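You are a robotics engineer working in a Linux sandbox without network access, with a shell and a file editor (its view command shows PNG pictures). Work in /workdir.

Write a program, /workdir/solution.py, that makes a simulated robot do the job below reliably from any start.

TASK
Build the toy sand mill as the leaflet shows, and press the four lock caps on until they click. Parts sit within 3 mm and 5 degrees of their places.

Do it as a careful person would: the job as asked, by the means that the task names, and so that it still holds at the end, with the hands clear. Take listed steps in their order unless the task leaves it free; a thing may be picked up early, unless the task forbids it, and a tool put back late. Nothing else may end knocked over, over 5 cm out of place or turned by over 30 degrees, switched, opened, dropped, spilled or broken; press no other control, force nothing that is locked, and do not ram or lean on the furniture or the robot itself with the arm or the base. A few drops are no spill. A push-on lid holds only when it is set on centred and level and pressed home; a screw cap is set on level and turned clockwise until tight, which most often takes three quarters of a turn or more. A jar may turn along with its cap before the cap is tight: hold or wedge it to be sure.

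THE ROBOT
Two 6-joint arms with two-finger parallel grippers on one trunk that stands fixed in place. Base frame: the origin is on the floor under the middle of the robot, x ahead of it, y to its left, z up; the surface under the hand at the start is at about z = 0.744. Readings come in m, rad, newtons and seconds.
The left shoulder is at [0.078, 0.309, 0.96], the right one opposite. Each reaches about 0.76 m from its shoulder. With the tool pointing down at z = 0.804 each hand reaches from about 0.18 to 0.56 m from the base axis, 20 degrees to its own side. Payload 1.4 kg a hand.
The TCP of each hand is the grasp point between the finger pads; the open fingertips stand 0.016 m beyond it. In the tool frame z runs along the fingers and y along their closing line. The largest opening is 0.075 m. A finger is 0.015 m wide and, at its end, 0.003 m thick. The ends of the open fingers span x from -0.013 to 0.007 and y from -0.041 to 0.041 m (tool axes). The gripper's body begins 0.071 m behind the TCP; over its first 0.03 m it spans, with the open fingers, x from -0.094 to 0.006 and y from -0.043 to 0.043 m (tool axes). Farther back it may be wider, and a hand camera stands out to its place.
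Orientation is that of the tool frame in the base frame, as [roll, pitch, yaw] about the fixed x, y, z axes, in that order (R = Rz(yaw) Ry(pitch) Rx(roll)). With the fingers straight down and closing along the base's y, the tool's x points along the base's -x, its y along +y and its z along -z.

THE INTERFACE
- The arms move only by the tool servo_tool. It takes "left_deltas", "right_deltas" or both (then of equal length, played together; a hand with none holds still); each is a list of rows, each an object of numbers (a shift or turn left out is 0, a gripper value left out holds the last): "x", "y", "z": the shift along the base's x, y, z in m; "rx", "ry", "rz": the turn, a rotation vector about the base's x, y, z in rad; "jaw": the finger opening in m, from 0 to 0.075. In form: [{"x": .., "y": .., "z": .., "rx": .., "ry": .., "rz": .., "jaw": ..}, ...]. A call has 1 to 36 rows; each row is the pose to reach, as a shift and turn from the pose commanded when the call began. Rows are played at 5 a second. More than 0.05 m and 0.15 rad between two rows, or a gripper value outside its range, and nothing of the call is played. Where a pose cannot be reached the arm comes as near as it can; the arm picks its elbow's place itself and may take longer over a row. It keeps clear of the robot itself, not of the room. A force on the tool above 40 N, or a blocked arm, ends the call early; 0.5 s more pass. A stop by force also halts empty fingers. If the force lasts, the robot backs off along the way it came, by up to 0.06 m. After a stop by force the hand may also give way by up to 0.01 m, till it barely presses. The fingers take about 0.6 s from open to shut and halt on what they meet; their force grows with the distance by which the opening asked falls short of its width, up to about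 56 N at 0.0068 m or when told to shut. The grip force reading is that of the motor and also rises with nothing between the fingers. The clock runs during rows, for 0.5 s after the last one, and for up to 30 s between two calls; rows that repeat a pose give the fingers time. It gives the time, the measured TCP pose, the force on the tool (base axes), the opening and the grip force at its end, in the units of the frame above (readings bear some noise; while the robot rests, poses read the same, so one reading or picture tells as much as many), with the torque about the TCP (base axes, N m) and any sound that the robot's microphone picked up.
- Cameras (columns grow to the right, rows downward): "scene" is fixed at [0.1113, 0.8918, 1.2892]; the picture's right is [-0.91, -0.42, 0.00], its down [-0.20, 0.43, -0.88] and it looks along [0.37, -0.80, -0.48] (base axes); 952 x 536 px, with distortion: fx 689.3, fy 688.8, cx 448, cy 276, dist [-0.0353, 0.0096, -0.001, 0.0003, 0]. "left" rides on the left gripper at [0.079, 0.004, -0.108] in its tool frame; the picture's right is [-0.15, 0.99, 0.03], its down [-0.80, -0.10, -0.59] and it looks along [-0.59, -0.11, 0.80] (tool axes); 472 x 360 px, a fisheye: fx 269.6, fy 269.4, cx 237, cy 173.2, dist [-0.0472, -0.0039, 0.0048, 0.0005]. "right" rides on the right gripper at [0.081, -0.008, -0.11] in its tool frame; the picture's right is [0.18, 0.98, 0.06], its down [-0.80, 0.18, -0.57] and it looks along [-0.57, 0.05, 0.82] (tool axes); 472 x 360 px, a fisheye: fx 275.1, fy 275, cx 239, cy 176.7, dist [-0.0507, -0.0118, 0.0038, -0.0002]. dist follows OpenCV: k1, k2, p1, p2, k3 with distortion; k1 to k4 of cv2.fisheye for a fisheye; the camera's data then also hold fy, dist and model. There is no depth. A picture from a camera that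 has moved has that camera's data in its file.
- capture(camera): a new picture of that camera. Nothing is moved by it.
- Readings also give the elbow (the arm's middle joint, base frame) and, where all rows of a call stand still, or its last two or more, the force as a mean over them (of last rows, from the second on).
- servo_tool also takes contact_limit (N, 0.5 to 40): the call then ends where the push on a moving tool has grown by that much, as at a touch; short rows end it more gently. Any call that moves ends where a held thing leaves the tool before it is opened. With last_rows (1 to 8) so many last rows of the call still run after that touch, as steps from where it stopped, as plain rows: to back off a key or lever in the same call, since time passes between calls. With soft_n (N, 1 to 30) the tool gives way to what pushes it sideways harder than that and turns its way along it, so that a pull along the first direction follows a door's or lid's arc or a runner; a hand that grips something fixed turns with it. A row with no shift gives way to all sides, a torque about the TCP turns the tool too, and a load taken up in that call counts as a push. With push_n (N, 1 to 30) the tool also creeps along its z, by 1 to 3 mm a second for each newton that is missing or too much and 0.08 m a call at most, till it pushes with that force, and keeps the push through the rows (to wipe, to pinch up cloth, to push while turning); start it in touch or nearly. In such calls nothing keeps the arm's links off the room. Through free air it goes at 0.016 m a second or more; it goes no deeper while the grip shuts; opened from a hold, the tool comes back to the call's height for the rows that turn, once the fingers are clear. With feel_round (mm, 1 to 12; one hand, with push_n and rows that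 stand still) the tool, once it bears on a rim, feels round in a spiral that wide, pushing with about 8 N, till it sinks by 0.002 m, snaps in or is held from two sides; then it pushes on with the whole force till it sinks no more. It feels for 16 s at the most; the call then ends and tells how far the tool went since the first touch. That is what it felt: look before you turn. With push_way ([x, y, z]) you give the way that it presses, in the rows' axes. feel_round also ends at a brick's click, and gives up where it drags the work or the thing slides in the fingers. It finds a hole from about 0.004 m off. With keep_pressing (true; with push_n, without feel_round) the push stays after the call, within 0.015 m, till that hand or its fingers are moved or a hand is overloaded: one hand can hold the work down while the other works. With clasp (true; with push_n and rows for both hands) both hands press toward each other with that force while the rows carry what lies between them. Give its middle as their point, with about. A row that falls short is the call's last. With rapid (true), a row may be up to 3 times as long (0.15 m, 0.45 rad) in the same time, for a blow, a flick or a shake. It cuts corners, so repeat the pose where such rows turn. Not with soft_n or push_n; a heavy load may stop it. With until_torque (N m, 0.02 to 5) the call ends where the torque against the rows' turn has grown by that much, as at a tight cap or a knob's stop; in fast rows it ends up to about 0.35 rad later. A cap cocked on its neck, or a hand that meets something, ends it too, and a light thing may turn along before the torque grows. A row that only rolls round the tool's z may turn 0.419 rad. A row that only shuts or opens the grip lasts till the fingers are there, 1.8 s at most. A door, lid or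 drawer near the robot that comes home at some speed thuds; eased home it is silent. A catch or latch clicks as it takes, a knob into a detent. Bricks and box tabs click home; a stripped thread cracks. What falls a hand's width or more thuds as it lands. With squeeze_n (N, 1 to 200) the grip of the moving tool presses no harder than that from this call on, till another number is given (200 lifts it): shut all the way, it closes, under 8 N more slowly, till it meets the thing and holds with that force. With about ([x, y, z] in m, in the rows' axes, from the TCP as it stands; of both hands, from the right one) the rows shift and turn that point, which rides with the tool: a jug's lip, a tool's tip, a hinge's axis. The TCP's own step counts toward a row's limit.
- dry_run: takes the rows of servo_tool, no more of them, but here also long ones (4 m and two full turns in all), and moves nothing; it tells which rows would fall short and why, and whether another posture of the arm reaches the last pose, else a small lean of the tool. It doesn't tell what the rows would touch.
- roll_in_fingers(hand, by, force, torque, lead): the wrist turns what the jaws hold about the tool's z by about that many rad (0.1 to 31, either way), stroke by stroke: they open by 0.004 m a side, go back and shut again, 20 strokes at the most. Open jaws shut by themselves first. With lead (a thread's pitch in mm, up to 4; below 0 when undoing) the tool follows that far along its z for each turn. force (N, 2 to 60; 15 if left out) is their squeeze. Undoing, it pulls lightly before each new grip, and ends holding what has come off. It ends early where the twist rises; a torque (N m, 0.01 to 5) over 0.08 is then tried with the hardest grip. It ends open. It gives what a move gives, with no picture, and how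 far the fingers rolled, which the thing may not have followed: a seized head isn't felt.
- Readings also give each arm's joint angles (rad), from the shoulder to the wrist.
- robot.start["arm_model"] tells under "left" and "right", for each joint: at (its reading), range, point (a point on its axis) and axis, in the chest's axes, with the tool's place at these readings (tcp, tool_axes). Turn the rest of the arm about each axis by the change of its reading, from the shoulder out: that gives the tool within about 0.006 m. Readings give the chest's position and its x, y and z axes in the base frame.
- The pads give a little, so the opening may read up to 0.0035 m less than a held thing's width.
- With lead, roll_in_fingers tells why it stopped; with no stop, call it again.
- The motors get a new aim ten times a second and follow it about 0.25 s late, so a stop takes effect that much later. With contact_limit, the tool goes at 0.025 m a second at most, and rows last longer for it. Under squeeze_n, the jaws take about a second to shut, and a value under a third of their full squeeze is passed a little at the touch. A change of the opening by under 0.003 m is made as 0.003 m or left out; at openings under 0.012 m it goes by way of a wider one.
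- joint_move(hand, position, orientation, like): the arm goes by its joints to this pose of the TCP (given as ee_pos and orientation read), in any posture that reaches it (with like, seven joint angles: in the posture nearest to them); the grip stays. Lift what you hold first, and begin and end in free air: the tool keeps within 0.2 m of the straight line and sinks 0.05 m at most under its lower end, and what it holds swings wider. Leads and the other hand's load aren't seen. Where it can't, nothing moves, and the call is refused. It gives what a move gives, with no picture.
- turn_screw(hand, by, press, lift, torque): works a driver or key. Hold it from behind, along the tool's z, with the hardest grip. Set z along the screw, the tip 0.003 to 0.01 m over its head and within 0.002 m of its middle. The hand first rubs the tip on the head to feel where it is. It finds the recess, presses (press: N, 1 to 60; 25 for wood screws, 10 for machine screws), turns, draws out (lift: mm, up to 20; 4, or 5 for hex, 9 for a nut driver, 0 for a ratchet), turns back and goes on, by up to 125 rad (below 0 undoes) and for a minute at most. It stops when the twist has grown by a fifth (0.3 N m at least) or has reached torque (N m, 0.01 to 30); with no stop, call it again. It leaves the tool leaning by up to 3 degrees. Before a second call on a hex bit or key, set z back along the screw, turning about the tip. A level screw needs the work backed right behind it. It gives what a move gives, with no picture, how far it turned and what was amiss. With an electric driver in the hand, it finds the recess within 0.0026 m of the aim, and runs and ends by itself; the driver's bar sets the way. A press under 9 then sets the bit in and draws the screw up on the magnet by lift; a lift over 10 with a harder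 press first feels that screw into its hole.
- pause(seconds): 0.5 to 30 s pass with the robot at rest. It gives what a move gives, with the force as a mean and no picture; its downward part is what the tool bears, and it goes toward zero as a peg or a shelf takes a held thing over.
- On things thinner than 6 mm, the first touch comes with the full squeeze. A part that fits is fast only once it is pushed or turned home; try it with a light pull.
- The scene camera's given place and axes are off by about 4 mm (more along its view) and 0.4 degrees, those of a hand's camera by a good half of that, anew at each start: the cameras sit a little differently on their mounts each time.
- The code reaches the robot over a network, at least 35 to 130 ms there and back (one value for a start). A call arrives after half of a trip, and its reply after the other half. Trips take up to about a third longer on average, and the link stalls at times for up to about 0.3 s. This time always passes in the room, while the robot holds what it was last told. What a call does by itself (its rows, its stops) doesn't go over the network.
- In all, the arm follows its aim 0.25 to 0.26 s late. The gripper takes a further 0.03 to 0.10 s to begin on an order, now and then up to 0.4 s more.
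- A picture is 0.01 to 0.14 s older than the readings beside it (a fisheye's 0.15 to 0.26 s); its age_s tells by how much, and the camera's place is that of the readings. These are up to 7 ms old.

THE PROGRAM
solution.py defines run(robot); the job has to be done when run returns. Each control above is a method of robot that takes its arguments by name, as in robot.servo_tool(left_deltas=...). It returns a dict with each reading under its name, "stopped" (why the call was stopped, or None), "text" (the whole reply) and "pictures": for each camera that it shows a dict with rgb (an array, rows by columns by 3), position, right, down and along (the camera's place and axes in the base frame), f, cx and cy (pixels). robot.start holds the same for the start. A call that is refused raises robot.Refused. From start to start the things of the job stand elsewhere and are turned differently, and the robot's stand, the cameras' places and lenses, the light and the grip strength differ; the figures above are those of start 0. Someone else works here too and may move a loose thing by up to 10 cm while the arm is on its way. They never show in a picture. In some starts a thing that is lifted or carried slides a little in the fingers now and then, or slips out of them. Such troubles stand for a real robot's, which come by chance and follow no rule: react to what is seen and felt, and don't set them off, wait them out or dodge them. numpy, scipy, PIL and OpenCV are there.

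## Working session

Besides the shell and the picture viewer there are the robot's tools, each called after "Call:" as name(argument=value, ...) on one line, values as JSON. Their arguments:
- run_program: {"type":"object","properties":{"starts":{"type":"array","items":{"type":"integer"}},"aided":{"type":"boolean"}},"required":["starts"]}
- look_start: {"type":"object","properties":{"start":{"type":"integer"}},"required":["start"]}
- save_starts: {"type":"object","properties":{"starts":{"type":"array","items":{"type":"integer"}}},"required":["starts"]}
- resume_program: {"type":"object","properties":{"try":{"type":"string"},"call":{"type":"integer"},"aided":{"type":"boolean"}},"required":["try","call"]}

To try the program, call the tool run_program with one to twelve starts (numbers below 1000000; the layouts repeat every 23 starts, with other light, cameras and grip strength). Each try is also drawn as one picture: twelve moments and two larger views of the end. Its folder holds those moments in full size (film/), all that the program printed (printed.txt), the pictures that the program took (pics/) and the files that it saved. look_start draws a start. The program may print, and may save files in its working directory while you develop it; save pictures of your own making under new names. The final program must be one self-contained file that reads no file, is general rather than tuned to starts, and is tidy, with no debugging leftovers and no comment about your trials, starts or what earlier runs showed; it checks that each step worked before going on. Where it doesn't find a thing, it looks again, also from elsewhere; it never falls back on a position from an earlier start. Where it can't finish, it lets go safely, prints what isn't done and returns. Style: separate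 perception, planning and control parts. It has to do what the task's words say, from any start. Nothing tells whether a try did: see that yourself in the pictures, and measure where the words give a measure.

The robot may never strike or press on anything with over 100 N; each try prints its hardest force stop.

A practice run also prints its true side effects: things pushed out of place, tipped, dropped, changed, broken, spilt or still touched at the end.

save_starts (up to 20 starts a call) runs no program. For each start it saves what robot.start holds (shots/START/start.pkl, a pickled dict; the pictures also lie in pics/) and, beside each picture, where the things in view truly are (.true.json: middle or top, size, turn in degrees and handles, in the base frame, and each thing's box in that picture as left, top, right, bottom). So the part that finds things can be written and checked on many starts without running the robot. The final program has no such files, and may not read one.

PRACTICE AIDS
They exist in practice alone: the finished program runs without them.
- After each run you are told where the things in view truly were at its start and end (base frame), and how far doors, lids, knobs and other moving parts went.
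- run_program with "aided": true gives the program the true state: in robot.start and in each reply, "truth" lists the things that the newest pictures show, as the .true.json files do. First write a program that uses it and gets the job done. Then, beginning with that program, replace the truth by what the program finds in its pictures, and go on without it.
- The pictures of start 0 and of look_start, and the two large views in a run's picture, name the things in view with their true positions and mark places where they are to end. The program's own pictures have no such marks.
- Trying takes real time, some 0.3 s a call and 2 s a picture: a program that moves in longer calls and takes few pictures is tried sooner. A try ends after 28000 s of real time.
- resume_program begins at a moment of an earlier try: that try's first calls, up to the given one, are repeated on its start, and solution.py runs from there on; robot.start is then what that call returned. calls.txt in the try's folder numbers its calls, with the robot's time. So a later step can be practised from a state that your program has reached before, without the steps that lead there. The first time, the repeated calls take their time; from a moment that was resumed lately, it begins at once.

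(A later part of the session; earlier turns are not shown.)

View /workdir/runs/055_start262/film.png

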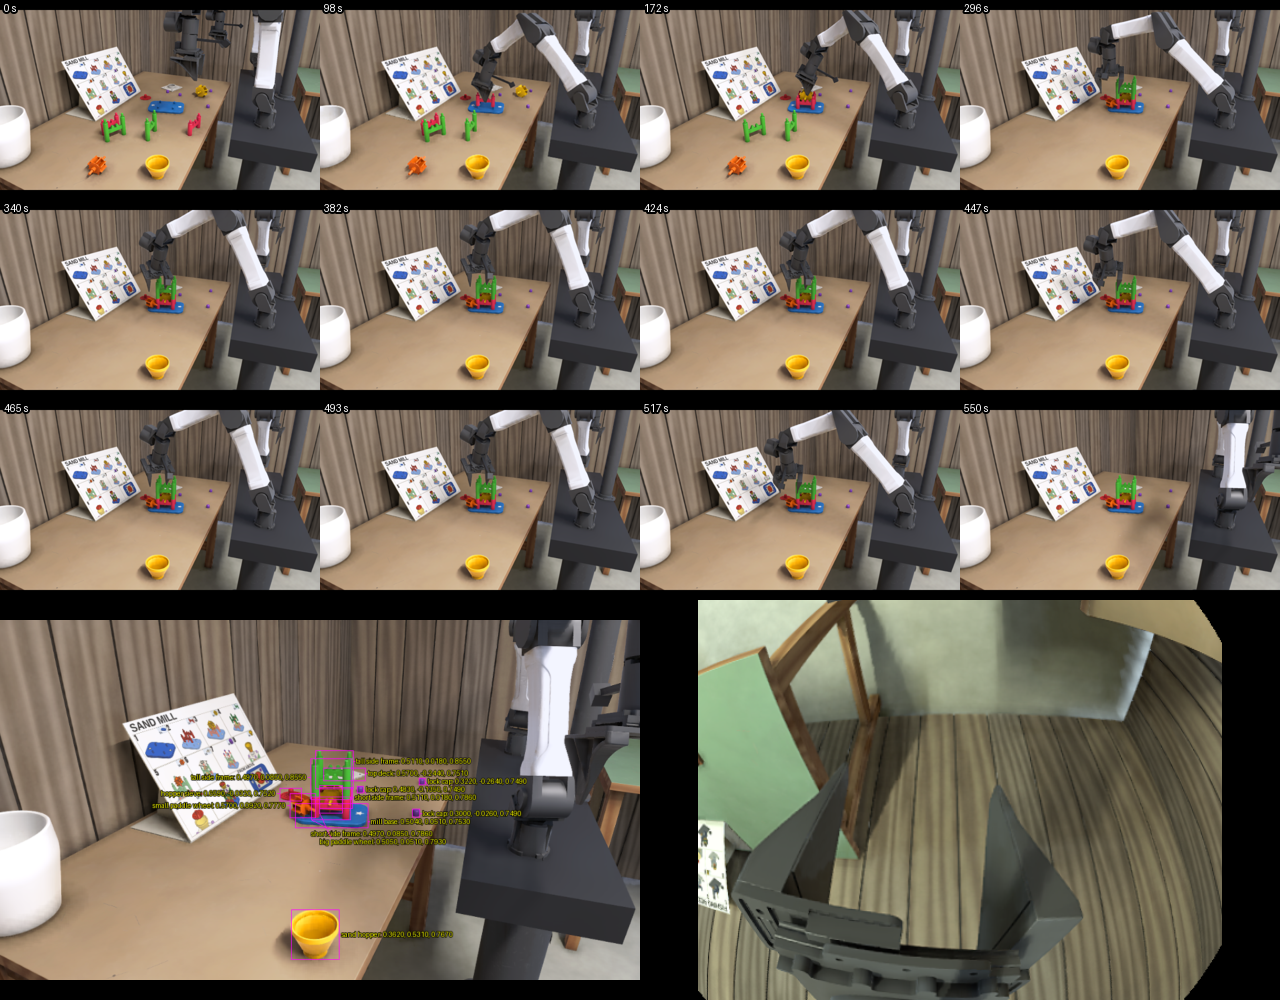

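```bash
cd /workdir && sed -n '1527,1860p' solution.py
```

```text
# ======================================================================================
# Planning: where the parts belong
# ======================================================================================

class Seat:
    """A part's place in the mill: its spot over the base (mm), and the points of other seats that carry it."""

    ENTRY = {"short": PIN_HEIGHT, "tall": PIN_HEIGHT, "big": 14.0, "small": 14.0, "deck": PIN_HEIGHT + DECK_SINK,
             "cap": PIN_HEIGHT - DECK_THICKNESS, "hopper": COLLAR_TOP - DECK_THICKNESS,
             "sieve": HOPPER_HEIGHT - LEDGE_HEIGHT}
    # Sideways, in height and in angle. Wheels are seen less well, and sit either home or far off.
    TOLERANCES, WHEEL_TOLERANCES = (0.003, 0.003, 0.07), (0.0045, 0.004, 0.07)

    def __init__(self, kind, spot, anchors):
        self.kind, self.spot, self.anchors, self.part = kind, np.array(spot, float), anchors, None
        self.entry = self.ENTRY.get(kind, 0) * MM

    def nominal(self, world):
        return world.where(world.base) @ pose(self.spot * MM * world.scale)

    def actual(self, world):
        """The pose that fits the carrying parts as they really stand."""
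        T, size = self.nominal(world), MM * world.scale
        if any(seat.part is None for seat, _ in self.anchors):
            return T
        wanted = np.array([(x, y, self.spot[2]) - self.spot for _, (x, y) in self.anchors]) * size
        found = np.array([apply(inverse(T) @ world.where(seat.part), point + (self.spot - seat.spot) * size)
                          for (seat, _), point in zip(self.anchors, wanted)])
        a, b = wanted - wanted.mean(0), found - found.mean(0)
        turn = rot(EZ * math.atan2(np.cross(a, b)[:, 2].sum(), (a * b).sum() + 1e-9))
        return T @ pose(found.mean(0) - turn @ wanted.mean(0), turn)

    def centring(self, world):
        """The shift that takes a part with play in this seat half way back to the mill's middle."""
        return (inverse(self.actual(world)) @ self.nominal(world))[:3, 3] * [0.5, 0.5, 0]

    def offset(self, world, part):
        """How far a part is from this seat: sideways, in height and in angle, leaving out turns that don't matter."""
        T = inverse(self.actual(world)) @ world.where(part)
        axes = [1] if self.kind in WHEELS else [2] if self.kind in ROUND else [0, 1, 2]
        return np.array([np.linalg.norm(T[:2, 3]), abs(T[2, 3]), math.acos(min(np.abs(np.diag(T)[axes]).min(), 1))])

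    def holds(self, world, part):
        return bool(np.all(self.offset(world, part)
                           < (self.WHEEL_TOLERANCES if self.kind in WHEELS else self.TOLERANCES)))

    def fill(self, part):
        self.part, part.built = part, True


def leaflet(base):
    """The seats in the order of the leaflet's steps."""
    ground = Seat("base", (0, 0, 0), [])
    ground.part = base
    seats, below, z = [], {1: ground, -1: ground}, PLATE_HEIGHT
    for frame, wheel in zip(FRAMES, WHEELS):
        below = {j: Seat(frame, (0, j * PIN_Y, z), [(below[j], (i * PIN_X, j * PIN_Y)) for i in (1, -1)]) for j in below}
        axle = Seat(wheel, (0, 0, z + BAR_TOP[frame] + AXLE_RADIUS), [(below[j], (0, j * PIN_Y)) for j in below])
        seats += [below[1], below[-1], axle]
        z += POST_HEIGHT[frame]
    pins = [(below[j], (i * PIN_X, j * PIN_Y)) for i, j in CORNERS]
    deck = Seat("deck", (0, 0, z - DECK_SINK), pins)
    caps = [Seat("cap", (x, y, z + DECK_THICKNESS), [(frame, (x, y))]) for frame, (x, y) in pins]
    hopper = Seat("hopper", (0, 0, z + DECK_THICKNESS + 1.2), [(deck, (0, 0))])
    return seats + [deck] + caps + [hopper, Seat("sieve", hopper.spot + LEDGE_HEIGHT * EZ, [(hopper, (0, 0))])]


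# ======================================================================================
# Planning: room to move
# ======================================================================================

TRAVEL_ROOM = 0.022


class Obstacles:
    """The table, the beam that carries the arms and some parts at given poses, as points."""

    FAR = 0.03
    BEAM = MM * np.array([(x, y, z) for y in range(-BEAM_HALF, BEAM_HALF + 1, 10)
                          for x, z in [(BEAM_FRONT, z) for z in range(BEAM_FOOT, BEAM_TOP, 20)]
                          + [(x, BEAM_TOP) for x in range(BEAM_FRONT, 50, -20)]])

    def __init__(self, world, scene):
        self.world, self.table = world, world.table_height
        self.points = np.vstack([self.BEAM] + [apply(T, part.shape.skin * world.scale) for part, T in scene])
        self.tree = cKDTree(self.points)

    def distance(self, shape, T, scale=1.0):
        near = self.tree.query_ball_point(apply(T, shape.centre * scale), shape.radius * scale + self.FAR)
        local = apply(inverse(T), self.points[near]) / scale
        local = local[((local > shape.low - self.FAR) & (local < shape.high + self.FAR)).all(1)]
        return min(shape.distance(local).min() * scale, self.FAR) if len(local) else self.FAR

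    def height(self, shape, T, scale=1.0):
        return (shape.corners @ T[2, :3]).min() * scale + T[2, 3] - self.table

    def finger_room(self, tool, opening):
        return min(self.distance(SHAPES["finger+"], tool @ pose(EY * opening / 2)),
                   self.distance(SHAPES["finger-"], tool @ pose(-EY * opening / 2)))

    def finger_height(self, tool, opening):
        return min(self.height(SHAPES["finger+"], tool @ pose(EY * opening / 2)),
                   self.height(SHAPES["finger-"], tool @ pose(-EY * opening / 2)))

    def room(self, hand, tool, opening, q=None):
        """The least distance between the arm and the obstacles; its bulky bodies count as 4 mm nearer."""
        arm = self.world.arms[hand]
        q = arm.true_joints(tool) if q is None else q
        carry = tool @ inverse(arm.kin.forward(q))
        bodies = [("palm", tool), ("bracket", tool)] + [(kind, carry @ T) for kind, T in arm.kin.limbs(q)[1:]]
        bulk = min(min(self.distance(SHAPES[kind], T) - 0.004, self.height(SHAPES[kind], T)) for kind, T in bodies)
        return min(bulk, self.finger_room(tool, opening))


def joint_line(a, b, step=0.07):
    return list(np.linspace(a, b, int(np.abs((b - a) * [1, 1, 1, 0.7, 0.6, 0.5]).max() / step) + 2)[1:])


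def route(world, hand, goal, opening):
    """Joint angles along a way to the goal's joint angles: up, across and down, as low as is safe.
    With a load, the way up slopes toward the goal where there is room."""
    arm, start = world.arms[hand], world.postures[hand].joints
    obstacles = Obstacles(world, [(part, T) for part, T in world.scene() if part.holder != hand])
    load = [(part.shape, part.node.guess().T) for part in world.known() if part.holder == hand]

    def room(q):
        tool = arm.tool(q).T
        rooms = [obstacles.room(hand, tool, opening, q), tool[2, 3] - (0.02 if load else 0.11) - obstacles.table]
        for shape, T in load:
            rooms += [obstacles.distance(shape, tool @ T, world.scale), obstacles.height(shape, tool @ T, world.scale)]
        return min(rooms)

    def rise(q, height):
        way, T = [q], arm.kin.forward(q)
        while T[2, 3] < height - 0.01:
            T = shifted(T, 0.02 * EZ)
            way.append(arm.kin.nearest(T))
        return way

    options = []
    lowest = min(arm.kin.forward(q)[2, 3] for q in (start, goal))
    for height in np.arange(lowest, max(lowest, obstacles.table + 0.36) + 0.01, 0.04):
        up, down = rise(start, height), rise(goal, height)[::-1]
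        across = joint_line(up[-1], down[0])
        options.append((min(room(q) for q in [up[-1]] + across), up, across, down))
        if options[-1][0] > TRAVEL_ROOM:
            break
    _, up, across, down = max(options, key=lambda option: option[0])
    for i, j in itertools.product(range(0, len(up) - 2, 2), range(len(across) - 1, 0, -3)) if load else ():
        slope = joint_line(up[i], across[j])
        if all(room(q) > TRAVEL_ROOM for q in slope[:1] + slope[::-1]):
            return up[1:i + 1] + slope + across[j + 1:] + down[1:]
    return up[1:] + across + down[1:]


def viewpoints(world, spot, distance, parked, openly):
    """Up to two hands with tool poses from which their cameras see a spot from near by and from different sides,
    and if it is to be seen openly, rather with nothing in between."""
    obstacles, views = Obstacles(world, world.scene()), []
    for hand, swing, tilt, extra in itertools.product(HANDS, (-0.9, -0.45, 0, 0.45, 0.9), (-0.3, 0, 0.25, 0.5, 0.75),
                                                      (0, 0.05, 0.12, 0.22)):
        arm = world.arms[hand]
        x, y, _ = spot - arm.kin.origin
        turn = rot(EZ * (math.atan2(y, x) + swing)) @ rot(EY * (math.pi - tilt))
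        T = pose(spot - turn @ [-0.03, 0, distance + extra], turn)
        if (T[0, 3] > 0.2 and T[2, 3] > obstacles.table + min(distance, 0.12) and arm.slack(T) > 0.15
                and obstacles.room(hand, T, WIDEST) > 0.024):
            sight = np.linspace(spot, (T @ arm.mount.guess().T)[:3, 3], 60)[8:]
            blocked = openly and obstacles.tree.query(sight)[0].min() < 0.008
            views.append((6 * extra + abs(tilt - 0.3) + 0.5 * (hand in parked) + 2 * blocked,
                          hand, T, turn @ [-0.4, 0, 0.9]))
    pairs = itertools.combinations(views, 2)
    return [view[1:3] for view in min(pairs, key=lambda p: p[0][0] + p[1][0] + p[0][3] @ p[1][3], default=views)]


# ======================================================================================
# Planning: how to hold a part, and where to take it
# ======================================================================================

PICK_SLACK, RELEASE_SLACK, WIDEST, PAD_GIVE = 0.02, 0.011, 0.075, 0.001
TILTS = np.radians([-45, -37, -30, -22, -12, 0, 10, 20, 30, 38, 45, 50, 55, 60, 64, 68, 72, 76, 80])
Handle = collections.namedtuple("Handle", "point axis is_round width overlap cost skews room",
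                                defaults=[(0,), PICK_SLACK])
Move = collections.namedtuple("Move", "cost part hand hold goal action")


class Hold(collections.namedtuple("Hold", "T width cost way seated room", defaults=[PICK_SLACK])):
    """The tool's pose in a part's frame before and after the fingers shut, the side that it comes from, and the
    room for opening them. Without a width, the shut fingers only hook the part."""

    def opening(self, slack):
        return min(self.width + min(slack, self.room), WIDEST) if self.width else 0.0


def handles(kind, up):
    """Places to grip, in mm. The fingertips go past the point by the overlap."""
    if kind == "base":
        for i, j in CORNERS:
            yield Handle((i * PIN_X, j * PIN_Y, PLATE_HEIGHT + 7), EZ, True, 2 * PIN_RADIUS, 4.5, 0)
    elif kind in FRAMES:
        depth, room = (7, 0.014) if kind == "short" and up[2] < 0.9 else (12, PICK_SLACK)
        yield Handle((0, 0, BAR_TOP[kind] - 6), EY, False, 9.5, 11, 0)
        for side in (1, -1):
            yield Handle((side * PIN_X, 0, POST_HEIGHT[kind] - depth), EZ, True, 2 * POST_RADIUS, 7, 2, room=room)
            yield Handle((side * PIN_X, 0, POST_HEIGHT[kind] + 7), EZ, True, 2 * PIN_RADIUS, 5.5, 12)
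            if up[2] < 0.9:
                yield Handle((side * PIN_X, 0, depth + 3), EZ, True, 2 * POST_RADIUS, 7, 4, room=room)
    elif kind in WHEELS:
        yield Handle((0, 0, 0), EY, False, 2 * DRUM_HALF, -5 - DRUM_RADIUS[kind] / 4, 0)
        for side in (1, -1):
            yield Handle((0, side * 38, 0), EY, True, 2 * AXLE_RADIUS, 8, 8, (0, 0.4, -0.4))
    elif kind == "hopper":
        yield Handle((0, 0, SPOUT_HEIGHT / 2), EZ, True, 2 * SPOUT_RADIUS, 4, 3)
        for way in level(unit(circle(1, 24)), 0):
            yield Handle((HOPPER_RADIUS - 1) * way + HOPPER_HEIGHT * EZ, way, False, HOPPER_WALL, 4.2, 0)
    elif kind == "sieve":
        yield Handle((0, 0, 15), EZ, True, 2 * KNOB_RADIUS, 8.5, 0)
        yield Handle((0, 0, 1), EZ, True, 2 * SIEVE_RADIUS, 8, 3)
    elif kind == "cap":
        yield Handle((0, 0, 8), EZ, True, 2 * CAP_RADIUS, 5.7, 0)
        yield Handle((0, 0, CAP_HEIGHT / 2), EZ, False, CAP_HEIGHT, 6.5, 3)
    else:
        yield Handle((0, 0, COLLAR_TOP - 4), EZ, True, 2 * COLLAR_RADIUS, 8.5, 0)


def tool_turn(line, up, tilt):
    """Tool axes with this closing line, tilted about it from pointing down; and that downward direction."""
    down = unit(line * (up @ line) - up)
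    back, cos, sin = skew(line) @ down, math.cos(tilt), math.sin(tilt)
    return np.array([cos * back + sin * down, line, cos * down - sin * back]).T, down


def holds(kind, up, scale):
    """Ways to hold a part with a level closing line; up is given in the part's frame."""
    found = []
    for point, axis, is_round, width, overlap, cost, skews, room in handles(kind, up):
        if not is_round:
            lines = [axis, -axis] if abs(axis @ up) < 0.4 else []
        elif abs(axis @ up) > 0.9:
            lines = [rot(axis * k * math.pi / 12) @ EX for k in range(24)]
        else:
            lines = [unit(np.cross(axis, up)) * side for side in (1, -1)]
        point, way = np.array(point) * scale * MM, EZ if width == HOPPER_WALL else up
        for line, tilt in itertools.product(lines, TILTS):
            R, down = tool_turn(line, way, tilt)
            sink = overlap - 6 * math.cos(tilt) - TIP_HALF * abs(math.sin(tilt))
            tip = overlap * R[:, 2] if overlap < 0 else 6 * R[:, 2] + sink * down
            T = pose((tip - TIP_LENGTH * R[:, 2]) * MM, R)
            hold = Hold(pose(point) @ T, width * MM * scale, cost, way, pose(point) @ T, room)
            found += [hold._replace(T=pose(point, rot(up * angle)) @ T, cost=cost + 15 * abs(angle)) for angle in skews]
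    return found


def hooks(kind, up, away, scale):
    """Ways to lay the flank of the shut fingers over an edge of a low part, with the tips pointing this way."""
    if up[2] > 0.9:
        edges = {"cap": [((CAP_HEIGHT - 4) * EZ + (CAP_RADIUS - 4) * away, 4)],
                 "sieve": [((KNOB_TOP - 1.5) * EZ + (KNOB_RADIUS - 1.5) * away, 1.5)],
                 "deck": [(COLLAR_TOP * EZ - (COLLAR_RADIUS - 2.5) * away, 0)]}.get(kind, [])
    elif kind in FRAMES:
        edges = [(np.array([x, 0, z]), POST_RADIUS) for x in (PIN_X, -PIN_X) for z in (8, POST_HEIGHT[kind] - 8)]
    else:
        edges = [(CAP_HEIGHT / 2 * EZ, CAP_RADIUS)] * (kind == "cap")
    found = []
    for (centre, radius), tilt, overlap, side in itertools.product(edges, TILTS[TILTS > 0.6], (10, 6, 3), (1, -1)):
        R = tool_turn(unit(np.cross(up, away)), up, tilt)[0]
        T = pose((centre * scale - R @ [2.8 + 0.19 * overlap + radius, 0, TIP_LENGTH - overlap]) * MM,
                 R @ rot(EZ * side * math.pi / 2))
        found.append(Hold(T, 0.0, 15 * tilt + 2 * (10 - overlap), up, T))
    return found


class Planner:
    """Plans moves for one part, held or not, in a scene: a list of parts with their poses."""

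    RELAY_COST, DRAG, NARROW = 2.0, 0.05, 0.002
    RIGHTING = {"cap": (0, 12, 25, 90), "hopper": (0, 12, 95), "sieve": (0, 40, 60)}

    def __init__(self, world, part, scene):
        self.world, self.part, self.T = world, part, world.where(part)
        self.others = Obstacles(world, [(other, T) for other, T in scene if other is not part])
        self.own = Obstacles(world, [(part, np.eye(4))])
        self.rooms, self.fitting = {}, {}
        if part.holder in HANDS:
            T = inverse(part.node.guess().T)
            hold = Hold(T, world.postures[part.holder].gap + PAD_GIVE, 0.0, EZ, T)
            self.hands, self.options, self.fitting[T.tobytes()] = [part.holder], [hold], True
        else:
            self.hands, self.options = HANDS, holds(part.kind, self.T[2, :3], world.scale)

    @property
    def upright(self):
        return lean_of(self.part.kind, self.T) < 0.4

    @property
    def astray(self):
        return not self.upright or apart(self.T, self.world.resting(self.part, self.T)) > 0.005

    def effort(self, hand, tools, weight=1.0):
        """The cost of reaching a stack of tool poses from above. It grows near limits, with odd tilts, near earlier
        mishaps, and as the arm stretches, which makes fine moves unsure."""
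        arm = self.world.arms[hand]
        q = arm.true_joints(tools)
        slack = np.minimum(arm.slack(tools), arm.slack(pose(0.025 * weight * EZ) @ tools) + 0.02)
        tilt = np.degrees(np.arctan2(-tools[..., 2, 0], -tools[..., 2, 2]))
        cost = (np.maximum(0.35 - slack, 0) / 0.2) ** 2 + weight * ((tilt - 20) / 22) ** 2 + 0.1 * q[..., 5] ** 2
        cost += 0.5 * q[..., 4] ** 2 + 2 * np.maximum(q[..., 2] - 2.3, 0) + 0.4 * np.maximum(1.3 - q[..., 2], 0)
        cost += (0.2 + weight) * (np.maximum(1.05 - q[..., 2], 0) / 0.3) ** 2 + 5 * np.maximum(0.7 - q[..., 2], 0)
        for T in self.part.mishaps[hand]:
            cost += 1.5 * np.exp(-(np.square(tools - T) / np.square([0.5, 0.5, 0.5, 0.08])).sum((-1, -2)))
        return np.where(slack > 0.06, cost, np.inf)

    def fits(self, hold):
        """Whether the gripper is clear of the part itself."""
        key = hold.seated.tobytes()
        if key not in self.fitting:
            fingers = not hold.width or all(self.own.finger_room(hold.seated, hold.opening(gap)) > room
                                            for gap, room in ((0.005, 0.0002), (0.011, 0.0014)))
            self.fitting[key] = fingers and self.own.distance(SHAPES["palm"], hold.seated) > 0.002
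        return self.fitting[key]

    def squeeze(self, hand, hold, place, slack):
        """The cost of how narrow it is around the arm with this hold on the part at this pose.
        To let go of a part, a very narrow place will do as a last resort."""
        tool, opening, least = place @ hold.T, hold.opening(slack), self.NARROW * (slack == PICK_SLACK)
        if not self.fits(hold) or self.others.finger_height(tool, opening) < 0.001:
            return np.inf
        key = (hand, slack, (tool.round(4) + 0.0).tobytes())
        if key not in self.rooms:
            room = np.inf
            for lift in (0.004, 0.022, 0.045):
                if room > least:
                    room = min(room, self.others.room(hand, shifted(tool, lift * EZ), opening))
            self.rooms[key] = room
```

```bash
cd /workdir && sed -n '1860,2112p' solution.py
```

```text
            self.rooms[key] = room
        room = self.rooms[key]
        return (max(0.01 - room, 0) / 0.004) ** 2 + 8 * (room <= self.NARROW) if room > least else np.inf

    def best_holds(self, hands, options, places, count):
        """Each hand's cheapest holds that work at all places, as (cost, hand, hold, which alternative pose).
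        A place is (its alternative poses, finger slack, weight)."""
        tools = [poses[:, None] @ np.reshape([hold.T for hold in options], (-1, 4, 4)) for poses, _, _ in places]
        best = []
        for hand in hands:
            found = []
            bound = sum(self.effort(hand, t, weight) + weight * np.array([hold.cost for hold in options])
                        for t, (_, _, weight) in zip(tools, places))
            for variant, index in zip(*np.unravel_index(np.argsort(bound, axis=None), bound.shape)):
                cost = bound[variant, index]
                if cost >= (found[-1][0] if len(found) == count else np.inf):
                    break
                for poses, slack, _ in places:
                    if cost < np.inf:
                        cost += self.squeeze(hand, options[index], poses[variant % len(poses)], slack)
                if cost < np.inf:
                    found = sorted(found + [(cost, hand, options[index], variant)], key=lambda f: f[0])[:count]
            best += found
        return sorted(best, key=lambda f: f[0])

    def picks(self, count, options=None, places=()):
        """The best holds where the part is that also work at some further places."""
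        options = self.options if options is None else options
        if self.part.holder not in HANDS:
            places = [(self.T[None], PICK_SLACK, 0.3), *places]
        return self.best_holds(self.hands, options, places, count) if places else [(0, self.hands[0], options[0], 0)]

    def seatings(self, poses):
        """These poses, and for a wheel, which is free to roll, the same ones rolled a little."""
        rolls = (0, -0.05, 0.05) if self.part.kind in WHEELS else (0,)
        return np.concatenate([poses @ pose(turn=rot(EY * roll)) for roll in rolls])

    def endings(self, poses):
        """The best holds for fitting the part at one of these poses."""
        options = [hold for hold in holds(self.part.kind, EZ, self.world.scale) if hold.cost < 5]
        return self.best_holds(HANDS, options, [(poses, RELEASE_SLACK, 1.0)], 4)

    def to_seat(self, T, spots, regrip):
        """The first move of the cheapest way to this pose: straight there, or by a new grip on the way."""
        goals = self.seatings(T @ symmetries(self.part.kind))
        options = [hold for hold in self.options if hold.cost < 5]
        moves = [Move(cost + 99 * regrip, self.part, hand, hold, goals[variant], "fit")
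                 for cost, hand, hold, variant in self.picks(1, options, [(goals, RELEASE_SLACK, 1.0)])]
        if not moves or moves[0].cost > self.RELAY_COST + 0.5:
            moves.append(self.relay(self.picks(4), self.endings(self.seatings(T[None])), spots))
        return cheapest(moves)

    def right(self, spots):
        """A move that stands a fallen part up, tips it a step toward that, or lays it where that can be done."""
        now, moves = self.resting(self.T[:3, :3]), []
        for lean, rest, usable in self.tippings(now):
            starts = self.picks(8, usable)
            move = self.relay(starts, self.sequels(rest), spots, rest) if starts else None
            moves.append(move and move._replace(cost=move.cost + 2.4 * lean))
        lay = lambda endings: self.relay(self.picks(4), endings, spots, now)
        return cheapest(moves) or lay(self.sequels(now)) or lay(None)

    def tippings(self, T):
        """The leans that the part can be tipped to from this pose, each with its pose on the table and the holds
        that allow it. A cap is let go just above the table, which the fingertips would meet first."""
        kind, up = self.part.kind, T[2, :3]
        natural = unit(up * [1, 0, 1]) if kind in WHEELS else EZ
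        axes = level(circle(1, 12), 0) if up @ natural < -0.99 else [np.cross(up, natural)]
        leans, options = np.radians(self.RIGHTING.get(kind, (0,))), holds(kind, up, self.world.scale)
        for axis, lean in itertools.product(axes, leans[leans < lean_of(kind, T) - 0.3]):
            rest = shifted(self.resting(turning(natural, EZ) @ rot(unit(axis) * lean)), 0.003 * (kind == "cap") * EZ)
            yield lean, rest, [hold for hold in options
                               if self.clears_table(rest @ hold.seated, hold) and self.fits(hold)]

    def sequels(self, rest):
        """Endings that tip the part further once it has settled from this pose; None if it settles upright."""
        kind, lean = self.part.kind, lean_of(self.part.kind, rest)
        stable = min(LEANS[kind], key=lambda other: abs(other - lean))
        if not stable:
            return None
        settled = self.resting(rot(unit(np.cross(EZ, rest[:3, 2])) * (stable - lean) * (kind in ROUND)) @ rest[:3, :3])
        onward = {id(hold): hold for _, goal, usable in self.tippings(settled) for hold in usable
                  if self.clears_table(settled @ hold.T, hold) and (goal @ hold.T)[2, 2] < -0.3}
        return [(hold.cost, hand, hold._replace(T=inverse(rest) @ settled @ hold.T), 0)
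                for hold in onward.values() for hand in HANDS]

    def drag(self):
        """A move that draws a part which is too far for a grip toward the arm."""
        moves = []
        for hand, swing in itertools.product(HANDS, (-0.45, -0.2, 0, 0.2, 0.45)):
            away = rot(EZ * swing) @ unit((self.T[:3, 3] - self.world.arms[hand].kin.origin) * [1, 1, 0])
            options = hooks(self.part.kind, self.T[2, :3], away @ self.T[:3, :3], self.world.scale)
            moves.append(self.slide(shifted(self.T, -self.DRAG * away), options, [hand]))
        return cheapest(moves)

    def slide(self, goal, options, hands):
        if self.others.distance(self.part.shape, goal, self.world.scale) < 0.008:
            return None
        places = [(self.T[None], PICK_SLACK, 0.3), (goal[None], RELEASE_SLACK, 0.3)]
        return cheapest(Move(cost, self.part, hand, hold, goal, "slide")
                        for cost, hand, hold, _ in self.best_holds(hands, options, places, 1))

    def clears_table(self, tool, hold):
        heights = [self.others.height(SHAPES[kind], tool) for kind in ("palm", "bracket")]
        return abs(tool[2, 1]) < 0.35 and min(heights + [self.others.finger_height(tool, hold.width)]) > 0.001

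    def relay(self, starts, endings, spots, rest=None):
        """The cheapest move, if any, that takes the part by one of the starts and sets it down, upright or resting
        like this, where one of the endings (None: any hold) can be taken."""
        stands, crowding = self.stands(spots, self.resting(np.eye(3)) if rest is None else rest)
        if not starts or not len(stands) or endings == []:
            return None
        turns = symmetries(self.part.kind)[::3 if self.part.kind in ROUND else 1] if rest is None else [np.eye(4)]
        legs = [(RELEASE_SLACK, [(cost, hand, hold._replace(T=hold.seated)) for cost, hand, hold, _ in starts]),
                (PICK_SLACK, [(cost, hand, hold._replace(T=T @ hold.T)) for cost, hand, hold, _ in endings or []
                              for T in turns])][:2 if endings else 1]
        costs = [np.array([cost + self.effort(hand, stands @ hold.T, 0.3) for cost, hand, hold in choices])
                 for _, choices in legs]
        bound, best = self.RELAY_COST + crowding + sum(leg.min(0) for leg in costs), None
        for index in np.argsort(bound)[:150]:
            cost, chosen = bound[index], [leg[:, index].argmin() for leg in costs]
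            if cost >= (best.cost if best else np.inf):
                break
            for (slack, choices), choice in zip(legs, chosen):
                cost += self.squeeze(*choices[choice][1:], stands[index], slack)
            best = cheapest([best, Move(cost, self.part, *starts[chosen[0]][1:3], stands[index], "relay")])
        return best

    def resting(self, turn):
        """The pose in which the part, turned like this, touches the table with its middle over the origin."""
        shape, scale = self.part.shape, self.world.scale
        x, y, _ = turn @ shape.centre * scale
        return pose([-x, -y, self.world.table_height - (shape.corners @ turn[2]).min() * scale], turn)

    def stands(self, spots, rest):
        """Poses in which the part could be set on the table, and the cost of their nearness to other things and
        to where the table may end."""
        radius = np.hypot(*apply(rest, self.part.shape.corners * self.world.scale).T[:2]).max()
        gaps = cKDTree(self.others.points[:, :2]).query(spots[:, :2])[0] - radius
        outside = np.maximum(radius - spots[:, 3], 0)
        usable = (gaps > 0.012) & (outside < 0.1) & (spots[:, 2] > radius + 0.3 * outside)
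        spots, gaps, outside = spots[usable, :2], gaps[usable], outside[usable]
        to_mill = np.linalg.norm(spots - self.world.where(self.world.base)[:2, 3], axis=1)
        crowding = (np.maximum(0.045 - gaps, 0) * 20 + np.maximum(0.16 + radius - to_mill, 0) * 10
                    + to_mill + 150 * outside)
        yaws = np.array([pose(turn=rot(EZ * yaw)) @ rest for yaw in np.radians(np.arange(0, 360, 20))])
        stands = np.tile(yaws, (len(spots), 1, 1, 1))
        stands[..., :2, 3] += spots[:, None]
        return stands.reshape(-1, 4, 4), np.repeat(crowding, len(yaws))


def cheapest(moves):
    return min((move for move in moves if move and move.cost < np.inf), key=lambda move: move.cost, default=None)


class Foreman:
    """Chooses the next move: what has to be done ahead for later steps first, then the leaflet's next step."""

    BASE_SHIFT, BASE_TURN, TOO_HARD = 0.035, math.radians(22), 3.6

    def __init__(self, world, seats, spots):
        self.world, self.seats, self.spots = world, seats, spots
        self.helped, self.base_origin = collections.Counter(), None

    def next_move(self, seat, regrip):
        """Of the parts for a seat, those that have fallen or lie on the mill come first: they may be in the way."""
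        world, scene = self.world, self.world.scene()
        held = [part for part, _ in scene if part.holder in HANDS]
        move = None if held else self.base_move() or self.early_move()
        planners = [Planner(world, part, scene) for part in held or self.loose()
                    if part.kind == seat.kind and self.helped[part] < 12]
        for group in ([planner for planner in planners if planner.astray], planners):
            move = move or cheapest(planner.to_seat(seat.actual(world), self.spots, regrip) if held or planner.upright
                                    else planner.right(self.spots) for planner in group)
        if move is not None:
            self.helped[move.part] += move.action != "fit"
        return move

    def loose(self):
        return [part for part in self.world.known() if not part.built]

    def future(self, base):
        """The steps to come with the base at this pose: each one's part, goal and the mill as it stands by then."""
        world, loose = self.world, self.loose()
        carry = base @ inverse(world.where(world.base))
        mill = [(part, carry @ T) for part, T in world.scene() if part.built]
        for seat in self.seats:
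            part = next((part for part in loose if part.kind == seat.kind), None)
            if seat.part is None and part is not None:
                loose.remove(part)
                yield part, carry @ seat.nominal(world), mill
                mill = mill + [(part, carry @ seat.nominal(world))]

    def base_move(self):
        """Slide the bare base a little if some seat is hard or impossible to reach."""
        world, base = self.world, self.world.base
        if any(part.holder is base for part in world.known()) or self.helped[base] >= 3:
            return None

        def hardest(T):
            return max(min([ending[0] for ending in Planner(world, part, mill).endings(goal[None])], default=99)
                       for part, goal, mill in self.future(T))

        origin = self.base_origin = world.where(base) if self.base_origin is None else self.base_origin
        now, planner, moves = hardest(world.where(base)), Planner(world, base, world.scene()), []
        for hand, share, turn in itertools.product(HANDS, (1, 0), (-1, 0, 1)) if now > self.TOO_HARD else ():
            way = unit((world.arms[hand].kin.origin - origin[:3, 3]) * [1, 1, 0])
            goal = moved(origin, np.r_[way * share * self.BASE_SHIFT, EZ * turn * self.BASE_TURN])
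            move = planner.slide(goal, planner.options, HANDS)
            moves.append(move and move._replace(cost=hardest(goal) + 0.1 * move.cost))
        return cheapest(move for move in moves if move and move.cost < now - 0.5)

    def early_move(self):
        """Fetch a part that couldn't be taken when its turn comes."""
        steps = list(self.future(self.world.where(self.world.base)))
        for index, (part, _, mill) in enumerate(steps):
            waiting = [(other, self.world.where(other)) for other, _, _ in steps[index:] if other.kind != part.kind]
            if not Planner(self.world, part, mill + waiting).picks(1):
                move = self.fetch(part, steps, self.spots, 2)
                if move is not None and self.helped[move.part] < 8:
                    return move
        return None

    def fetch(self, part, steps, spots, depth):
        """Bring a part to a handy place, or else take away something that is in the way of that."""
        world, scene = self.world, self.world.scene()
        goal, mill = next((goal, mill) for other, goal, mill in steps if other is part)
        planner, alone = Planner(world, part, scene), Planner(world, part, steps[0][2])
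        if planner.picks(1):
            if not planner.upright:
                return planner.right(spots)
            return Planner(world, part, scene + mill).relay(
                planner.picks(4), Planner(world, part, mill).endings(goal[None]), spots)
        wish = cheapest(Move(cost, part, hand, hold, alone.T, "relay") for cost, hand, hold, _ in alone.picks(1))
        if wish is None and planner.drag():
            return planner.drag()
        wish = wish or alone.drag()
        if wish is None or not depth:
            return None
        lane = np.linspace(alone.T[:2, 3], world.arms[wish.hand].kin.origin[:2], 30)[:12]
        spots = spots[cKDTree(lane).query(spots[:, :2])[0] > 0.12]
        for other, _, _ in steps:
            obstacle = Obstacles(world, [(other, world.where(other))])
            room = min(min(obstacle.room(wish.hand, shifted(T @ wish.hold.T, 0.004 * EZ), wish.hold.opening(PICK_SLACK)),
                           obstacle.distance(part.shape, T, world.scale) - 0.006) for T in (alone.T, wish.goal))
            in_the_way = other is not part and room <= Planner.NARROW
            move = self.fetch(other, steps, spots, depth - 1) if in_the_way else None
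            if move is not None:
                return move
        return None


# ======================================================================================
```

```bash
cd /workdir && cat src/x_dbg.py src/x_run.py mk.sh lib.py; cat t15.py; grep -n "# dev" src/[a-h]_*.py | cut -c1-220
```

```text
np.set_printoptions(precision=1, suppress=True, linewidth=200)
def dbg(*a): print(*a, flush=True, file=DBG)
def dbg_picture(rig, pic, watched):
    w = rig.world; now = w.postures; w.postures = pic.postures; cam, th = w.view(pic); w.postures = now
    B = [(kd, inverse(pic.camera) @ cam @ T if kd in KIT else T, s) for kd, T, s in w.bodies(th)]
    ol = Outline(pic, B, range(len(B))); k = 2; im = cv2.resize(pic.rgb, None, fx=k, fy=k, interpolation=cv2.INTER_CUBIC)
    for p in ol.pixel: cv2.circle(im, tuple(((p + .5) * k * 16 - 8).astype(int).tolist()), 12, (0, 255, 255), -1, cv2.LINE_AA, 4)
    rig.npic = getattr(rig, 'npic', 0) + 1; os.makedirs('o', exist_ok=True)
    if pic.name == 'scene' and watched:
        im = cv2.getRectSubPix(im, (944, 720), tuple(map(float, 2 * pic.locate(w.where(watched[0])[None, :3, 3])[0])))
    cv2.imwrite('o/%03d.jpg' % rig.npic, im[:, :, ::-1], [1, 85])
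    dbg('      pic', rig.npic, pic.name, ' '.join('%s %d/%.2f' % (p.kind, *pic.matches.get(p, (0, 0))) for p in dict.fromkeys(watched)))
def dbg_move(b, m):
    t = b.world.where(m.part) @ m.hold.T
    dbg('MOVE', m.part.kind, m.hand, 'tilt %.0f' % np.degrees(np.arctan2(-t[2, 0], -t[2, 2])), 'width %.0f' % (m.hold.width * 1000), m.action, 'cost %.1f' % m.cost, b.world.where(m.part)[:3, 3] * 1000, '->', m.goal[:3, 3] * 1000, 'call', b.rig.robot.n - 1, 'wall %.0f cpu %.0f' % (time.time() - b.rig.robot.t0, time.process_time()))
def dbg_truth(b, part):
    th = b.rig.robot.out.get('truth')
    if not th: return
    base = [t for t in th if t['name'] == 'mill base']; c = b.world.where(part)[:3, 3]
    own = sorted((t for t in th if t['name'] == NAMES[part.kind]), key=lambda t: np.linalg.norm(t['centre'][:2] - c[:2]))
    if base and own:
        B = pose(base[0]['centre'][:2] + [base[0]['foot_top_z'][0]], rot(EZ * np.radians(base[0]['yaw']))); t = own[0]
        dbg('   TRUTH', apply(inverse(B), t['centre']) * 1000 / b.world.scale, 'z', (np.array(t['foot_top_z']) - B[2, 3]) * 1000 / b.world.scale, 'yaw', wrap(t['yaw'] - base[0]['yaw'], 180), 'tilt', t['tilt'], 'base', base[0]['centre'], base[0]['yaw'])
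def dbg_checkpoint(b):
    r = b.rig.robot; b.rig.robot = None; os.makedirs('ck', exist_ok=True)
    class P(pickle.Pickler):
        def persistent_id(self, o):
            if isinstance(o, Shape): return 'S' + [k for k, v in SHAPES.items() if v is o][0]
            if isinstance(o, type) and globals().get(o.__name__) is o: return 'C' + o.__name__
    with open('ck/%d.pkl' % (r.n - 1), 'wb') as f: P(f).dump(b)
    b.rig.robot = r
def load_checkpoint(path):
    class U(pickle.Unpickler):
        def persistent_load(self, k): return SHAPES[k[1:]] if k[0] == 'S' else globals()[k[1:]]
    b = U(open(path, 'rb')).load(); b.world.rng = np.random.default_rng(0); return b
def dbg_true(b, part):
    own = sorted((t for t in b.rig.robot.out.get('truth') or [] if t['name'] == NAMES[part.kind]), key=lambda t: np.linalg.norm(t['centre'] - b.world.middle(part)))
    return [(t['centre'], t['tilt']) for t in own[:1]]
def run(robot):
    global DBG
    DBG = open('dbg.txt', 'w')
    robot = Logged(robot)
    try:
        if robot.start['time'] > 0:
            path = open('/workdir/resume.txt').read().strip()
            b = load_checkpoint(path); b.rig.robot = robot; robot.n += int(os.path.basename(path)[:-4]); b.rig.read(robot.start)
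        else:
            b = Builder(robot)
        b.build(); b.finish()
    except Exception:
        import traceback; dbg(traceback.format_exc()); print('crash')
    dbg('END wall %.0f cpu %.0f' % (time.time() - robot.t0, time.process_time()))
#!/bin/bash
# mk.sh dev-tail : builds a dev solution
cat $(ls src/[a-h]_*.py | grep -v dev) src/x_log.py "$@" > solution.py && python3 -m py_compile solution.py
import os
os.environ['OMP_NUM_THREADS']=os.environ['OPENBLAS_NUM_THREADS']='1'
from tools import *
import time
for f in sorted(glob.glob(os.environ.get('SRC','/workdir/src')+'/[a-h]_*.py')):
    if 'dev' not in f: exec(compile(open(f).read(),f,'exec'))
def heading(T): return math.atan2(T[1, 0], T[0, 0])
KIND={v:k for k,v in NAMES.items()}
LAY=pickle.load(open('/workdir/layouts.pkl','rb'));LAY[11]=LAY[34]
def truth_parts(things):
    things=[t for t in things if t['name'] in KIND]
    z=np.mean([t['centre'][2]-t['size'][2]/2 for t in things]);s=[t['size'][0] for t in things if t['name']=='mill base'][0]/0.182
    return [(KIND[t['name']],pose(t['centre'][:2]+[t['centre'][2] if 'wheel' in t['name'] else z],rot(EZ*np.radians(t['yaw'])))) for t in things],z,s
def compare(w,lay):
    parts,z,s=truth_parts(LAY[lay%23]);A=[];B=[];Y=[]
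    for p in w.known():
        T=w.where(p);t=min((t for k,t in parts if k==p.kind),key=lambda t:np.linalg.norm(t[:3,3]-T[:3,3]))
        A.append(complex(*T[:2,3]));B.append(complex(*t[:2,3]));Y.append(0 if p.kind in ROUND else np.degrees(wrap(heading(T)-heading(t),np.pi)))
    A,B=np.array(A),np.array(B);c=np.polyfit(A,B,1);e=np.abs(np.polyval(c,A)-B)*1000
    return 'missing %s dz %.1f ds %.4f gauge %.1fmm %.4f worst %.1f mm (%s) yaw %.1f'%([p.kind for p in w.parts if not p.known],(w.table_height-z)*1000,w.scale-s,np.abs((A-B).mean())*1000,abs(c[0]),e.max(),w.known()[e.argmax()].kind,np.abs(Y).max())
def overlay(w,pic,k=2):
    now=w.postures;w.postures=pic.postures;cam,th=w.view(pic);w.postures=now
    B=[(kd,inverse(pic.camera)@cam@T if kd in KIT else T,s) for kd,T,s in w.bodies(th)]
    return draw(pic,B,k)
def draw(pic,B,k=2):
    ol=Outline(pic,B,range(len(B)));im=cv2.resize(pic.rgb,None,fx=k,fy=k,interpolation=cv2.INTER_CUBIC)
    for p in ol.pixel: cv2.circle(im,tuple(((p+.5)*k*16-8).astype(int).tolist()),14,(0,255,255),-1,cv2.LINE_AA,4)
    return im
class Replay:
    """Feeds logged replies to a checkpointed builder."""
    def __init__(s,run,call):
        import pickle
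        exec(open('/workdir/src/x_dbg.py').read(),globals());globals()['DBG']=sys.stdout
        s.dir=glob.glob(f'/workdir/runs/{run}')[0];s.L=loadq(s.dir+'/log.pkl');s.b=load_checkpoint(f'{s.dir}/ck/{call}.pkl');s.n=call;s.w=s.b.world
    def next(s):
        while True:
            s.n+=1;n,kw,o=s.L[s.n]
            if n=='capture': d=o['pictures'][kw['camera']];return Picture(kw['camera'],dict(d,rgb=cv2.imdecode(d['rgb'],1)),s.w.postures)
            for h in HANDS:
                if 'jaw' in kw.get(h+'_deltas',[{}])[0]: s.b.rig.arms[h].gripping=kw[h+'_deltas'][0]['jaw']==0
            s.b.rig.read(o)
    def part(s,kind): return [p for p in s.w.parts if p.kind==kind]
def load_case(path):
    class U(pickle.Unpickler):
        def persistent_load(self, k): return SHAPES[k[1:]] if k[0] == 'S' else globals()[k[1:]]
    return U(open(path, 'rb')).load()
def dbg(*a): print(*a)
Part.faint=False
from lib import *
def mkworld(l,dx=0,dy=0):
    st=pickle.load(open(f'shots/0/start.pkl','rb'));w=World(st)
    w.advance({h:Posture(w.arms[h].kin.joints(st),np.zeros(6),0.075,False) for h in HANDS})
    parts,z,s=truth_parts(LAY[l]);w.x[w.size_index]=s-1;w.x[w.table.index[2]]=z-0.742
    for k,T in parts: w.lay([p for p in w.parts if p.kind==k and not p.known][0],shifted(T,[dx,dy,0]))
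    P=np.array([w.where(p)[:2,3] for p in w.parts]);lo,hi=P.min(0)-0.05,P.max(0)+0.03
    g=np.array(list(itertools.product(np.arange(lo[0],hi[0],0.03),np.arange(lo[1],hi[1],0.03))))
    if os.environ.get('BOX'): return w,np.c_[g,np.minimum(g-lo,hi-g).min(1)-0.015]
    E=ConvexHull(np.vstack([apply(T,p.shape.corners)[:,:2] for p,T in w.scene()])).equations
    return w,np.c_[g,-(g@E[:,:2].T+E[:,2]).max(1)+0.04,-(g@E[:,:2].T+E[:,2]).max(1)]
def desc(m,T):
    tl=lambda t:round(np.degrees(np.arctan2(-t[2,0],-t[2,2])));a,b=tl(T@m.hold.T),tl(m.goal@m.hold.seated)
    return '%s:%s%d%s%s%s(%.0f)'%(m.part.kind[:2],m.hand[0].upper(),a,'/%d'%b if abs(a-b)>5 else '','p%d'%m.hold.cost if m.hold.cost else '',{'fit':'','relay':'>','slide':'~'}[m.action],m.cost)
def simulate(w,spots,upto=None):
    seats=leaflet(w.base);F=Foreman(w,seats,spots);out=[]
    for seat in seats:
        for k in range(14):
            m=F.next_move(seat,False)
            if m is None: out.append(seat.kind+':NONE');break
            out.append(desc(m,w.where(m.part)))
            if m.action=='fit': break
            g=m.goal
            if m.action=='relay' and g[2,2]>0.45 and m.part.kind in ROUND: g=pose(g[:3,3])
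            w.lay(m.part,g)
        p=m.part if m and m.action=='fit' else [p for p in F.loose() if p.kind==seat.kind][0]
        w.attach(p,w.base,seat.nominal(w));p.built=True;seat.part=p
    return out
if __name__=='__main__':
  for l in map(int,sys.argv[2:]) if sys.argv[2:] else range(23):
    w,spots=mkworld(l,float(sys.argv[1]));t=time.time();out=simulate(w,spots)
    print(l,'%.0fs'%(time.time()-t),' '.join(out),flush=True)
src/a_head.py:1:import os; os.environ["OPENBLAS_NUM_THREADS"] = "1"  # dev
src/d_world.py:399:            dbg("      votes", votes[7:].max() - votes[:7].max())  # dev
src/d_world.py:808:        was = part.node.guess().T  # dev
src/d_world.py:812:        dbg("      regain", part.kind, "lost" * lost, "BETTER" * bool(better), "%.2f -> %.2f" % (share, match_in_hand(part)[1]), difference(part.node.guess().T, was) * 1000)  # dev
src/f_control.py:164:            dbg("     settle", self.miss(T, focus) * 1000)  # dev
src/g_task.py:61:            for picture in pictures: dbg_picture(rig, picture, [])  # dev
src/g_task.py:62:            dbg("missing", [p.kind for p in world.parts if not p.known], "scale %.4f" % world.scale)  # dev
src/g_task.py:71:        for picture in pictures: dbg_picture(self.rig, picture, parts)  # dev
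src/g_task.py:76:                if not part.known: dbg("   ABSENT", part.kind)  # dev
src/g_task.py:90:            for picture in pictures: dbg_picture(self.rig, picture, parts)  # dev
src/g_task.py:99:        dbg("   looking for", part.kind, world.middle(part) * 1000, distance)  # dev
src/g_task.py:111:        for picture in near: dbg_picture(self.rig, picture, [part])  # dev
src/g_task.py:112:        dbg("   examined", part.kind, part.known, world.middle(part) * 1000, "lean %.0f" % np.degrees(lean_of(part.kind, world.where(part))), dbg_true(self, part))  # dev
src/g_task.py:150:            dbg_picture(self.rig, pictures[-1], [])  # dev
src/g_task.py:180:        dbg("   seen", arm.miss(target(0), self.PADS) * 1000)  # dev
src/g_task.py:188:        dbg("   gap %.1f of %.1f" % (arm.gap * 1000, hold.width * 1000))  # dev
src/g_task.py:201:        before = part.node.guess().T  # dev
src/g_task.py:203:        dbg("   in hand", difference(part.node.guess().T, before) * 1000, "gap %.1f" % (arm.gap * 1000))  # dev
src/g_task.py:220:        dbg("   slid", difference(world.where(part), goal) * 1000)  # dev
src/g_task.py:272:        dbg("   RESULT", difference(world.where(part), seat.nominal(world) @ turn) * 1000, np.array(seat.offset(world, part)) * [1000, 1000, 57.3]); dbg_truth(self, part)  # dev
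src/g_task.py:290:            dbg("   seen", arm.miss(target(), focus) * 1000)  # dev
src/g_task.py:301:        dbg("   in", arm.miss(home, focus) * 1000, arm.force)  # dev
src/g_task.py:309:            dbg("   push", force, arm.miss(home, focus) * 1000, arm.force)  # dev
src/g_task.py:319:        dbg("   in", arm.miss(target(aim), focus) * 1000, arm.force)  # dev
src/g_task.py:393:            dbg("SETBACK", setback)  # dev
src/g_task.py:406:        dbg_checkpoint(self)  # dev
src/g_task.py:419:            dbg_move(self, move)  # dev
src/g_task.py:465:        dbg("   INSPECT gone", [p.kind for p in gone], [(s.kind, np.array(s.offset(world, s.part)) * [1000, 1000, 57.3]) for s in self.seats if s.part])  # dev
src/g_task.py:497:        dbg("NOT DONE" if undone else "DONE", undone, doubtful)  # dev
```

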